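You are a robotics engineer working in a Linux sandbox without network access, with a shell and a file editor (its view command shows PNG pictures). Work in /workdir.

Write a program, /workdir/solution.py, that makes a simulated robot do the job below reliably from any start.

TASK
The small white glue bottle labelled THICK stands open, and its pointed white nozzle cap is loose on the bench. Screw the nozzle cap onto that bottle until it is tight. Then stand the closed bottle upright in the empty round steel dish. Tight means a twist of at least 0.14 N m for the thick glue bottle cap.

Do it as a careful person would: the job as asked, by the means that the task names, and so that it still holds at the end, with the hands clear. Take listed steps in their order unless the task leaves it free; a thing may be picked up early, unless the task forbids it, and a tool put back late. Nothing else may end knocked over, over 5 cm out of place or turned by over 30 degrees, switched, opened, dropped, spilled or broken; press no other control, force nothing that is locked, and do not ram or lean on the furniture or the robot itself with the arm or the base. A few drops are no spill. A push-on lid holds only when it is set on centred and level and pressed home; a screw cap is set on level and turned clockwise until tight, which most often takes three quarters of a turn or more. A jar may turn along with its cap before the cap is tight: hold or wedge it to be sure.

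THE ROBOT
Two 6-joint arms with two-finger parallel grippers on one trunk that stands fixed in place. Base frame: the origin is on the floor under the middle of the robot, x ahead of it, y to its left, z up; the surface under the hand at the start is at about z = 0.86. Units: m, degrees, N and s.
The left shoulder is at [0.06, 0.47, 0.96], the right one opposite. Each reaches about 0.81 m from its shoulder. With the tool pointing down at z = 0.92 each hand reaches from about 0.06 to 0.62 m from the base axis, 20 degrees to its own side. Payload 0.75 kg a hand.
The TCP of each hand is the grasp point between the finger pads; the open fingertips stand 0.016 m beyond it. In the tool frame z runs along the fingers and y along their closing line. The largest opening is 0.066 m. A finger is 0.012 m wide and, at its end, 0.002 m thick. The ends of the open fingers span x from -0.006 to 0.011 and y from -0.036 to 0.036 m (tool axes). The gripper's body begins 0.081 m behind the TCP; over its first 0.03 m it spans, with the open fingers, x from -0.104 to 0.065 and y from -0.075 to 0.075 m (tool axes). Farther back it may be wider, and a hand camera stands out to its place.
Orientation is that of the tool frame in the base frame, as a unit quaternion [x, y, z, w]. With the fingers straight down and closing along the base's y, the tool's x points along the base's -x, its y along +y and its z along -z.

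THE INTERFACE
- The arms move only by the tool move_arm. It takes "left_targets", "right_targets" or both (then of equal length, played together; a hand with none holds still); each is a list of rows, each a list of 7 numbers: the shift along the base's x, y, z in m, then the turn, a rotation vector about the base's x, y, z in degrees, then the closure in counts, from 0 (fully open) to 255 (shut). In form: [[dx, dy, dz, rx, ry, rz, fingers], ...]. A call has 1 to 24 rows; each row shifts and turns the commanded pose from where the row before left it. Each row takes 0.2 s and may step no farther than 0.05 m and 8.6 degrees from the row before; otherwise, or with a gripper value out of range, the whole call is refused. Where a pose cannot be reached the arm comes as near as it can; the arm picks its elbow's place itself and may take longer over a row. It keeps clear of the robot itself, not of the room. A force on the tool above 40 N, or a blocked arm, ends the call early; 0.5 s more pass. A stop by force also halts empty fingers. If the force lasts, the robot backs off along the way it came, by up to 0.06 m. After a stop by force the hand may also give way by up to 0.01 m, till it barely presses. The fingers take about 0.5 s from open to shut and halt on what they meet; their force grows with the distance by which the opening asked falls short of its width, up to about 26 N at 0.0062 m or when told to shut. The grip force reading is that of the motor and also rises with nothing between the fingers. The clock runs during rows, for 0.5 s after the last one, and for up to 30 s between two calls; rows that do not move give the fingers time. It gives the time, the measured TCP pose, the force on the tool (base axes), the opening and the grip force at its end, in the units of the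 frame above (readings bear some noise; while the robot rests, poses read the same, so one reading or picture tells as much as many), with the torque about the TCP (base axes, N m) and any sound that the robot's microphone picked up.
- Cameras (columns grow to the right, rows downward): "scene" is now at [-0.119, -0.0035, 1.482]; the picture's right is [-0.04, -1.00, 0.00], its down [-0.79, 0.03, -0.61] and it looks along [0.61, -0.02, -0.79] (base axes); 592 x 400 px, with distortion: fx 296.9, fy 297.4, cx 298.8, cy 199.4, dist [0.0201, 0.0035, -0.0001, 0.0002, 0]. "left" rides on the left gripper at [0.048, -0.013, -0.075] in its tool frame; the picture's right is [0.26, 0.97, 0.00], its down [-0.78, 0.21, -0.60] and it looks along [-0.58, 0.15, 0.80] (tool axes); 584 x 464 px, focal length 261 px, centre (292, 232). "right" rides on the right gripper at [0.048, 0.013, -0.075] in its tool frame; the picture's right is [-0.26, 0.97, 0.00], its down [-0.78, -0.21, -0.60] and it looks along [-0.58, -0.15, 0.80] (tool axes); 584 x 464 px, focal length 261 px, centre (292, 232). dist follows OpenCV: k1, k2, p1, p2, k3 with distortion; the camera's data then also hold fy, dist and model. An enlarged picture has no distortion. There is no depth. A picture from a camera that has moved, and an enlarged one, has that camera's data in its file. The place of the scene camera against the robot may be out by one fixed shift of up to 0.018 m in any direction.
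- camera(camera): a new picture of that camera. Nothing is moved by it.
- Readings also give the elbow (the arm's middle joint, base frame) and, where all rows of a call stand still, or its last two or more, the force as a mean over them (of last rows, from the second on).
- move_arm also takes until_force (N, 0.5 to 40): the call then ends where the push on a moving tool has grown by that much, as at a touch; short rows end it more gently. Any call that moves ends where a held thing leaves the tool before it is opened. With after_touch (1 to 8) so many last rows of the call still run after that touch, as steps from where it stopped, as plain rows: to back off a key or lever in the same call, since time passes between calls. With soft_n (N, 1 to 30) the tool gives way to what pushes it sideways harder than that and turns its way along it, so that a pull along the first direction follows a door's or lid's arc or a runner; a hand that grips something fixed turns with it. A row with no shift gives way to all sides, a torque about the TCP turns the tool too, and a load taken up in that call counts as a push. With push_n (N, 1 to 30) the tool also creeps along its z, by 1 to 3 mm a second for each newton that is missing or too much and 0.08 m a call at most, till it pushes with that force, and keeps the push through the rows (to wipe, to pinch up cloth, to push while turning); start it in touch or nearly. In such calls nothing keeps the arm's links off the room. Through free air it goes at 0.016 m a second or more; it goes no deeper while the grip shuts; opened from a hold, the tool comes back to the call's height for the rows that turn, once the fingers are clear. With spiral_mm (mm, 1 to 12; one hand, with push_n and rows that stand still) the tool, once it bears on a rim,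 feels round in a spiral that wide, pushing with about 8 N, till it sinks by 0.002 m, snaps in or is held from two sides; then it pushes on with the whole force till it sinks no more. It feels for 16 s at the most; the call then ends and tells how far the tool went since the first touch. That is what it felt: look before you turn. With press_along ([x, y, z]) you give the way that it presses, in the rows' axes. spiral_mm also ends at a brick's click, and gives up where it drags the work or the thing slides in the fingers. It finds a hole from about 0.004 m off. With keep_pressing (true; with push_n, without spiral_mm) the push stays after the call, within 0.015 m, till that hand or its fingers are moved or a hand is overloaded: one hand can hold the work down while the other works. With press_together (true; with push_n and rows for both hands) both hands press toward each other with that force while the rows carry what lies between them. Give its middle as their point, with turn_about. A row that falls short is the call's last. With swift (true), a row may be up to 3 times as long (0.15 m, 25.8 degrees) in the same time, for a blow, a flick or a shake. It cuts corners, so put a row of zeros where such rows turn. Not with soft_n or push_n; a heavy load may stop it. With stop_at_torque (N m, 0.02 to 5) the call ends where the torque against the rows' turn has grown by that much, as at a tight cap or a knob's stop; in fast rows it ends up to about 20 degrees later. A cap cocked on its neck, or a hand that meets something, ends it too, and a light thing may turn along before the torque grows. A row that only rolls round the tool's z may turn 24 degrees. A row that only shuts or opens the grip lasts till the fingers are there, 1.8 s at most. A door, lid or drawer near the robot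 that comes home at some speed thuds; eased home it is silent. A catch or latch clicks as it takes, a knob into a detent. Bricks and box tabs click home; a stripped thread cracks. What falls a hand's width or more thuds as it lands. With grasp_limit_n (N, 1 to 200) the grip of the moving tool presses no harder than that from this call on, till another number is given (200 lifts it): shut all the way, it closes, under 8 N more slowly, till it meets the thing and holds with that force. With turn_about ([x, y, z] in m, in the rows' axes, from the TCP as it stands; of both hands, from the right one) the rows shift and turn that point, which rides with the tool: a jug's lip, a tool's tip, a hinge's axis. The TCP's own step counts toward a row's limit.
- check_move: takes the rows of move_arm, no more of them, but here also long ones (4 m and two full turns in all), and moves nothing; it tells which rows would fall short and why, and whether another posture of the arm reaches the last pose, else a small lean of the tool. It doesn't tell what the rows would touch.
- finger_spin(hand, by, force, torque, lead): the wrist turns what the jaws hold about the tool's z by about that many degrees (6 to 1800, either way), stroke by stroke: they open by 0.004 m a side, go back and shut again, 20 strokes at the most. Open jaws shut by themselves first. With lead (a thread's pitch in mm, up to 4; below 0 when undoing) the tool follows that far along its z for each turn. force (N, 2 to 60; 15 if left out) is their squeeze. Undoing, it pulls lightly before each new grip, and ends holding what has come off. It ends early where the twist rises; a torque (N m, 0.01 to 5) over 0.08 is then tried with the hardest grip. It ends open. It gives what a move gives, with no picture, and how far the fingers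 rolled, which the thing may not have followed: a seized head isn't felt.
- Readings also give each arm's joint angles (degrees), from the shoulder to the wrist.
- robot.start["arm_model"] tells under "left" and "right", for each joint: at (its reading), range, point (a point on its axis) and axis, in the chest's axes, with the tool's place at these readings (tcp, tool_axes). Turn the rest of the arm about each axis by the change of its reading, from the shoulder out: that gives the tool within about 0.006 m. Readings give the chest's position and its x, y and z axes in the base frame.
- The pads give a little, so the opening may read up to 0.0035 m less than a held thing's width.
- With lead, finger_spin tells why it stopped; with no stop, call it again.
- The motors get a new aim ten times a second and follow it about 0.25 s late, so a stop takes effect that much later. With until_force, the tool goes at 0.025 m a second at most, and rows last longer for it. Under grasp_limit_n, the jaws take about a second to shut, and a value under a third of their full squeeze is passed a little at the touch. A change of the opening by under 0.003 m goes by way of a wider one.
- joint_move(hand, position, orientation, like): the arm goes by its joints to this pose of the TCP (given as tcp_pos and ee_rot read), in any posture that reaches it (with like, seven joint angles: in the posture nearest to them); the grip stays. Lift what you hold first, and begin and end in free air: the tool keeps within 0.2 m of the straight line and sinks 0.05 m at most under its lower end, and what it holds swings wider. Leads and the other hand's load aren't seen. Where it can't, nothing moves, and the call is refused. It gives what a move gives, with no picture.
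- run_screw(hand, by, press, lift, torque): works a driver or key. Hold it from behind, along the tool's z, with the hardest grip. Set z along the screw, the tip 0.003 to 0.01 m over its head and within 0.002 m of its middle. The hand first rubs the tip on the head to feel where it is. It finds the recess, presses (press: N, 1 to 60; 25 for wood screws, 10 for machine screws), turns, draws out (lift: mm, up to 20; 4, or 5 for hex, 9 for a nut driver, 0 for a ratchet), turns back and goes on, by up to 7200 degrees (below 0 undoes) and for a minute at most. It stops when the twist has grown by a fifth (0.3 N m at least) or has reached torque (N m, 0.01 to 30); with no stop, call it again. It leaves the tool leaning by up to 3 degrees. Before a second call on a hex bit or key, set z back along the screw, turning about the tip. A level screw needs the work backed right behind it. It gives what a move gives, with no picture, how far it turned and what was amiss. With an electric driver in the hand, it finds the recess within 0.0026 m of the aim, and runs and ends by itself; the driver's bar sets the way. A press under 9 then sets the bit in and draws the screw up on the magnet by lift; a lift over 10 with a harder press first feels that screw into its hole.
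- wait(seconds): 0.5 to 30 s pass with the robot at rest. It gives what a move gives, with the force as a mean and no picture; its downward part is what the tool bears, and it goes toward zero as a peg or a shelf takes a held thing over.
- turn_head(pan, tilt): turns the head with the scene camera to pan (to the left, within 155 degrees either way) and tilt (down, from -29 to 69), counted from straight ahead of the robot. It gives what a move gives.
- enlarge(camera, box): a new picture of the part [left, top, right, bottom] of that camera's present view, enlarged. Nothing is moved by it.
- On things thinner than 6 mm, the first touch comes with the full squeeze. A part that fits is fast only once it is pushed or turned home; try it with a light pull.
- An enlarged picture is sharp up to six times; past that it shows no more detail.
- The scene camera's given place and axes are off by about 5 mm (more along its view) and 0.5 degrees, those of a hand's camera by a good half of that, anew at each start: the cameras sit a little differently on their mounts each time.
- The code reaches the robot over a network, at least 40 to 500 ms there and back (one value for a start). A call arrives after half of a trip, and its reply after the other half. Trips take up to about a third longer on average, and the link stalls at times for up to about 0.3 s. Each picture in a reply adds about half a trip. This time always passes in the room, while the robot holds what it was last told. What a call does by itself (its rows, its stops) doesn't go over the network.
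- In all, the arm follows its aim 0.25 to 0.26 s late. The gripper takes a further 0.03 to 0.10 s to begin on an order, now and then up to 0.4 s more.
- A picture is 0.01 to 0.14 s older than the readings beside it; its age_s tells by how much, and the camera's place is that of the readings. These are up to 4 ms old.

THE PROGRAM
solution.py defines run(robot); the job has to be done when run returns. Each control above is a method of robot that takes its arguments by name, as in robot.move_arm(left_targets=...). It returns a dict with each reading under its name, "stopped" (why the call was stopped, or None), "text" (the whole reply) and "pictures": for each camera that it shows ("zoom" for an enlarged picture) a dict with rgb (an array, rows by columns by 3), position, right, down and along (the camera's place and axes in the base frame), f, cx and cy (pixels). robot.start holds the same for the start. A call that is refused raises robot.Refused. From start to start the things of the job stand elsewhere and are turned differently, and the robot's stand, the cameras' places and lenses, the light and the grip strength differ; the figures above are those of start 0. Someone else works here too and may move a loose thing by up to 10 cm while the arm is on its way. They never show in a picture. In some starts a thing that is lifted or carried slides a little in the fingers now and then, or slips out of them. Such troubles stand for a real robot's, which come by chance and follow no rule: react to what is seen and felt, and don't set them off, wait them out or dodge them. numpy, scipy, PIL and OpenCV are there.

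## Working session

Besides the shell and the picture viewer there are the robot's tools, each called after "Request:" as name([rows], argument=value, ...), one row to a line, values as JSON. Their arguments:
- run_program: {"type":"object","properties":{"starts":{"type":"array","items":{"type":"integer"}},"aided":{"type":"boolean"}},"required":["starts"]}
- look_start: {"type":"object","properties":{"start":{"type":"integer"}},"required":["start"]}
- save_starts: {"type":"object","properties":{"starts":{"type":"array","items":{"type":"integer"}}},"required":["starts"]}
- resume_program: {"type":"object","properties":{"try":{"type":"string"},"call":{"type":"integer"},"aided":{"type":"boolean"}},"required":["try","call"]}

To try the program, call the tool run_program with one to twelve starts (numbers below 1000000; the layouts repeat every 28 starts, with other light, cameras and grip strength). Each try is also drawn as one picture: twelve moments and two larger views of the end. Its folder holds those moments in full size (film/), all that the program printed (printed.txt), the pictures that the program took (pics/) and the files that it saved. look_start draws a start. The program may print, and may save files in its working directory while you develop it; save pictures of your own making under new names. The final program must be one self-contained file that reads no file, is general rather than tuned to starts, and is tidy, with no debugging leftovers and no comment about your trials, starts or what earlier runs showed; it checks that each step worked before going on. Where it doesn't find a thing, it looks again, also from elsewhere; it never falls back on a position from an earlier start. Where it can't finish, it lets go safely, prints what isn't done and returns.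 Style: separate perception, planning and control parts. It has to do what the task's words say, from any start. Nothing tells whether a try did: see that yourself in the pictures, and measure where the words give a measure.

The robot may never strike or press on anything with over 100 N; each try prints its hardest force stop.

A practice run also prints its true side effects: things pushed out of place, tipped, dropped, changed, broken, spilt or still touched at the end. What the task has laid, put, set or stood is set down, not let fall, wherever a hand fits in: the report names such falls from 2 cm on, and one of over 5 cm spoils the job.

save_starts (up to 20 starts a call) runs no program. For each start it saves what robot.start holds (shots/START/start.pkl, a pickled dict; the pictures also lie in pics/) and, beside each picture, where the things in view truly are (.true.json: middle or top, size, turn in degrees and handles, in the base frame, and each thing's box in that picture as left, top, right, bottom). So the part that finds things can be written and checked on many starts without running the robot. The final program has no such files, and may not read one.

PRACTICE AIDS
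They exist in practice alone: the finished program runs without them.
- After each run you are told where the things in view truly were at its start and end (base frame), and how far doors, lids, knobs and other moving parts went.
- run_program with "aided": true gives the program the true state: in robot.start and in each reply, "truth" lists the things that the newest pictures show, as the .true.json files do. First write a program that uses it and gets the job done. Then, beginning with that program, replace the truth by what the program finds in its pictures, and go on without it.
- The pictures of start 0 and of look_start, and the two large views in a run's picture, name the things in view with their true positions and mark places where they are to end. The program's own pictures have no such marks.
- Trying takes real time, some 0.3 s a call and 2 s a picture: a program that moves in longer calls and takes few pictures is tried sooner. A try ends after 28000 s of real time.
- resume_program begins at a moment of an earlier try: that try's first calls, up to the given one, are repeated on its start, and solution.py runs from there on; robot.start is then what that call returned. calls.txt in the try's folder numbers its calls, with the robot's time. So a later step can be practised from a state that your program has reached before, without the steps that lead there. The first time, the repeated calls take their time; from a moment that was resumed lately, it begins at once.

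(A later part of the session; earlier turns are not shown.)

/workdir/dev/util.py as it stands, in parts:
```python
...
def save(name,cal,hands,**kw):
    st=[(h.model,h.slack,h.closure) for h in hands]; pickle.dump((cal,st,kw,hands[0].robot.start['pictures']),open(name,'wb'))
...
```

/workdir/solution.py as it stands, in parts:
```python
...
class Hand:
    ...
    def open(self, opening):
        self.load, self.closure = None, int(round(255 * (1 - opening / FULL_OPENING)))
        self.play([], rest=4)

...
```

View /workdir/dev/end_047.png

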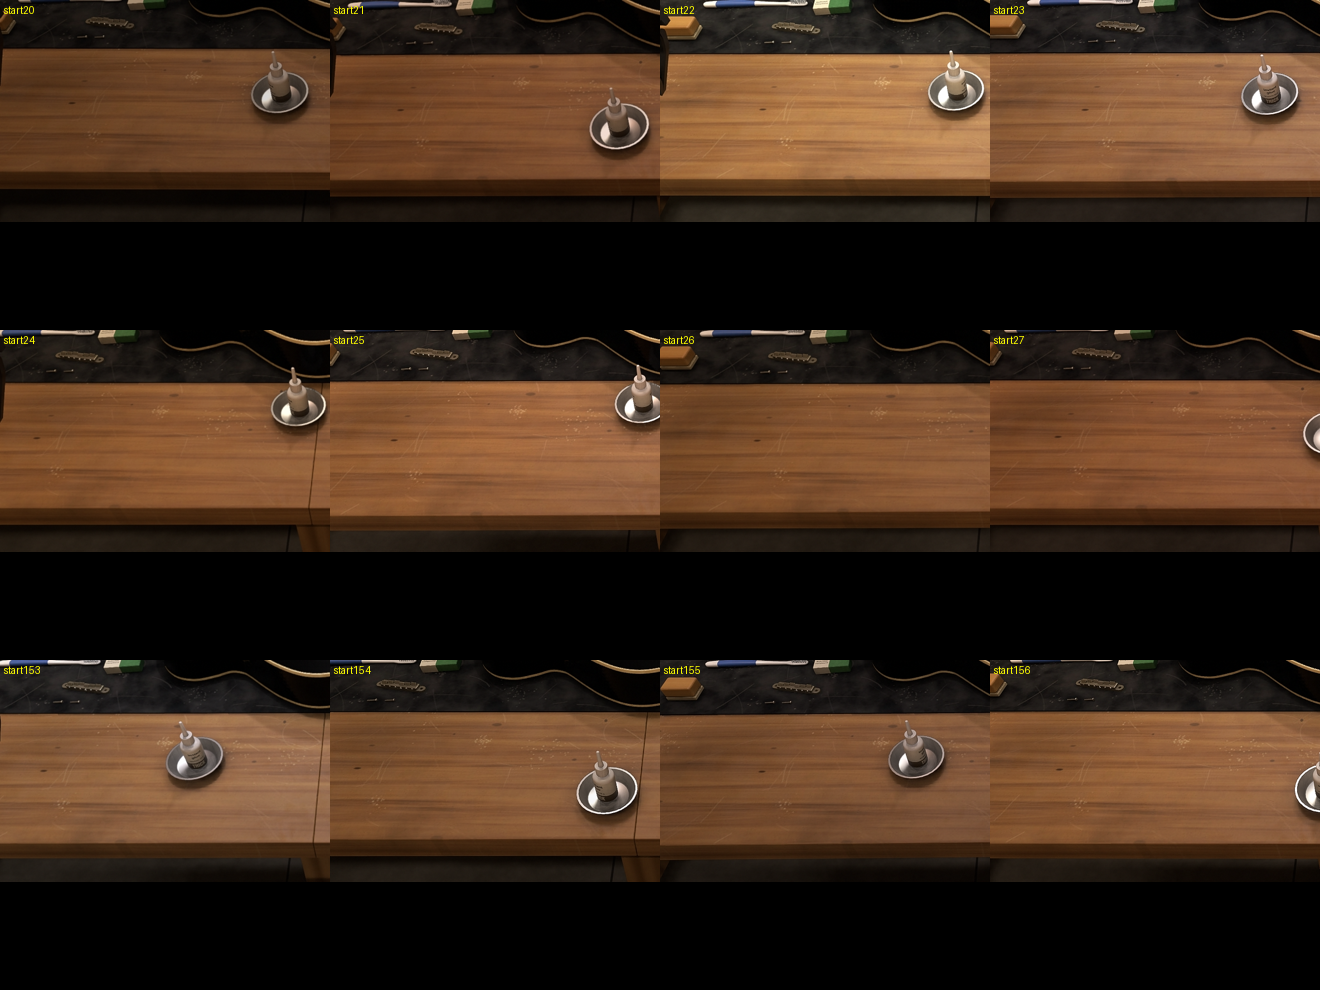

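```bash
cd /workdir && python3 - <<'EOF'
import glob
from PIL import Image, ImageDraw
sheet = Image.new('RGB', (592*2, 400*2))
for i, s in enumerate((26, 27, 156)):
    ps = sorted(glob.glob(f'runs/047_start{s}/pics/*_zoom.png'), key=lambda s: int(s.split('/')[-1].split('_')[0]))
    im = Image.open(ps[-2]).convert('RGB')
    sheet.paste(im, ((i % 2)*592, (i//2)*400))
    ImageDraw.Draw(sheet).text(((i % 2)*592+4, (i//2)*400+4), f'{s} {ps[-2][-12:]}', fill=(255, 255, 0))
sheet.save('dev/end_047b.png')
EOF
md5sum solution.py runs/047_start26/solution.py; cat runs/047_start*/printed.txt | sort | uniq -c; grep -n "open(\|pickle\|truth\|import " solution.py
```

```text
af19df6e0832442fa50e5ce78274b09d  solution.py
af19df6e0832442fa50e5ce78274b09d  runs/047_start26/solution.py
      1 Beginning anew: the right camera does not show the bottle where it should be.
     12 Done: the bottle is closed tight and stands in the dish.
      1 The cap is turned to a twist of 0.22 N m.
      1 The cap is turned to a twist of 0.28 N m.
      4 The cap is turned to a twist of 0.29 N m.
      1 The cap is turned to a twist of 0.31 N m.
      1 The cap is turned to a twist of 0.34 N m.
      1 The cap is turned to a twist of 0.36 N m.
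      1 The cap is turned to a twist of 0.37 N m.
      1 The cap is turned to a twist of 0.38 N m.
      1 The cap is turned to a twist of 0.44 N m.
10:from collections import Counter
11:from contextlib import suppress
12:from dataclasses import dataclass, replace
13:from itertools import chain as chained, product
15:import cv2
16:import numpy as np
17:from scipy.spatial import ConvexHull
18:from scipy.spatial.transform import Rotation
1323:    def open(self, opening):
1355:            hand.open(0.044)
1368:        hand.open(grip.opening)
1415:        hand.open(load.grip.opening)
1496:        hand.open(FULL_OPENING)
1526:        hand.open(TOP_GRIP.opening)
1553:        turner.open(TOP_GRIP.opening)
1555:        holder.open(FULL_OPENING)
1679:            hand.open(min(max(hand.width + 0.02, 0.045), FULL_OPENING))
```

View /workdir/dev/end_047b.png

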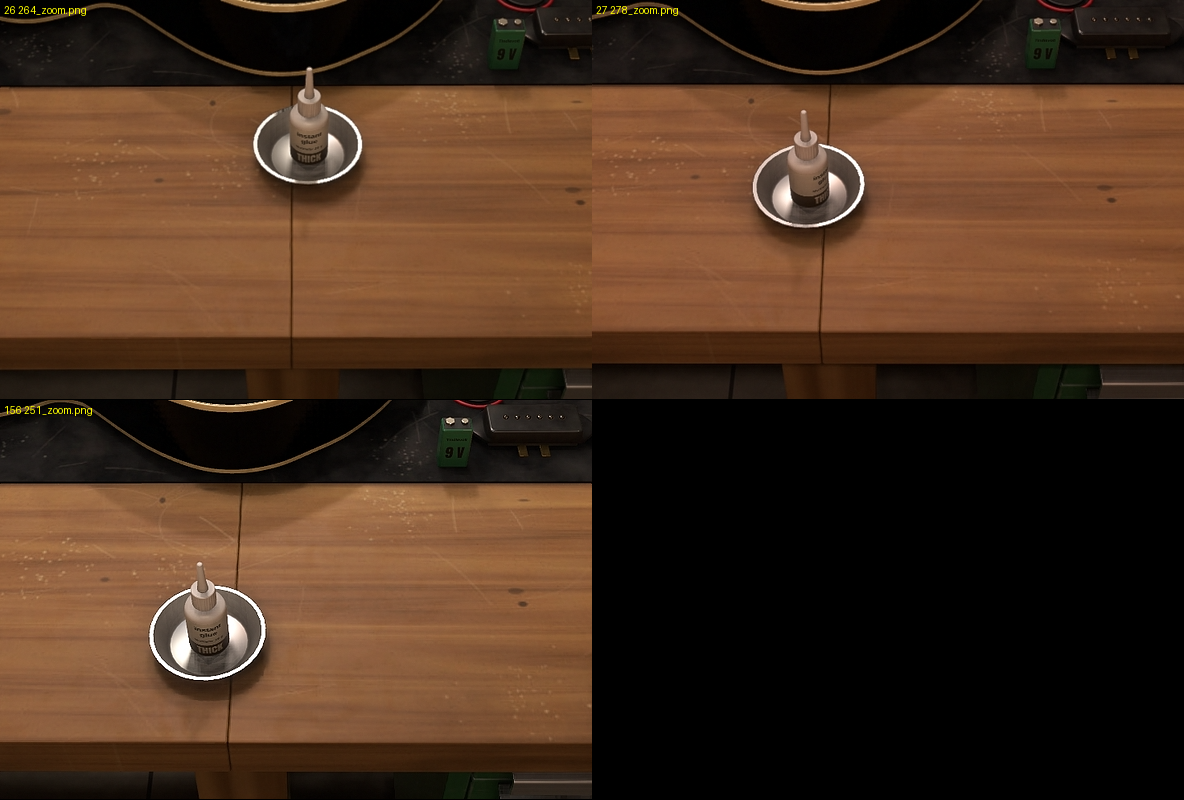

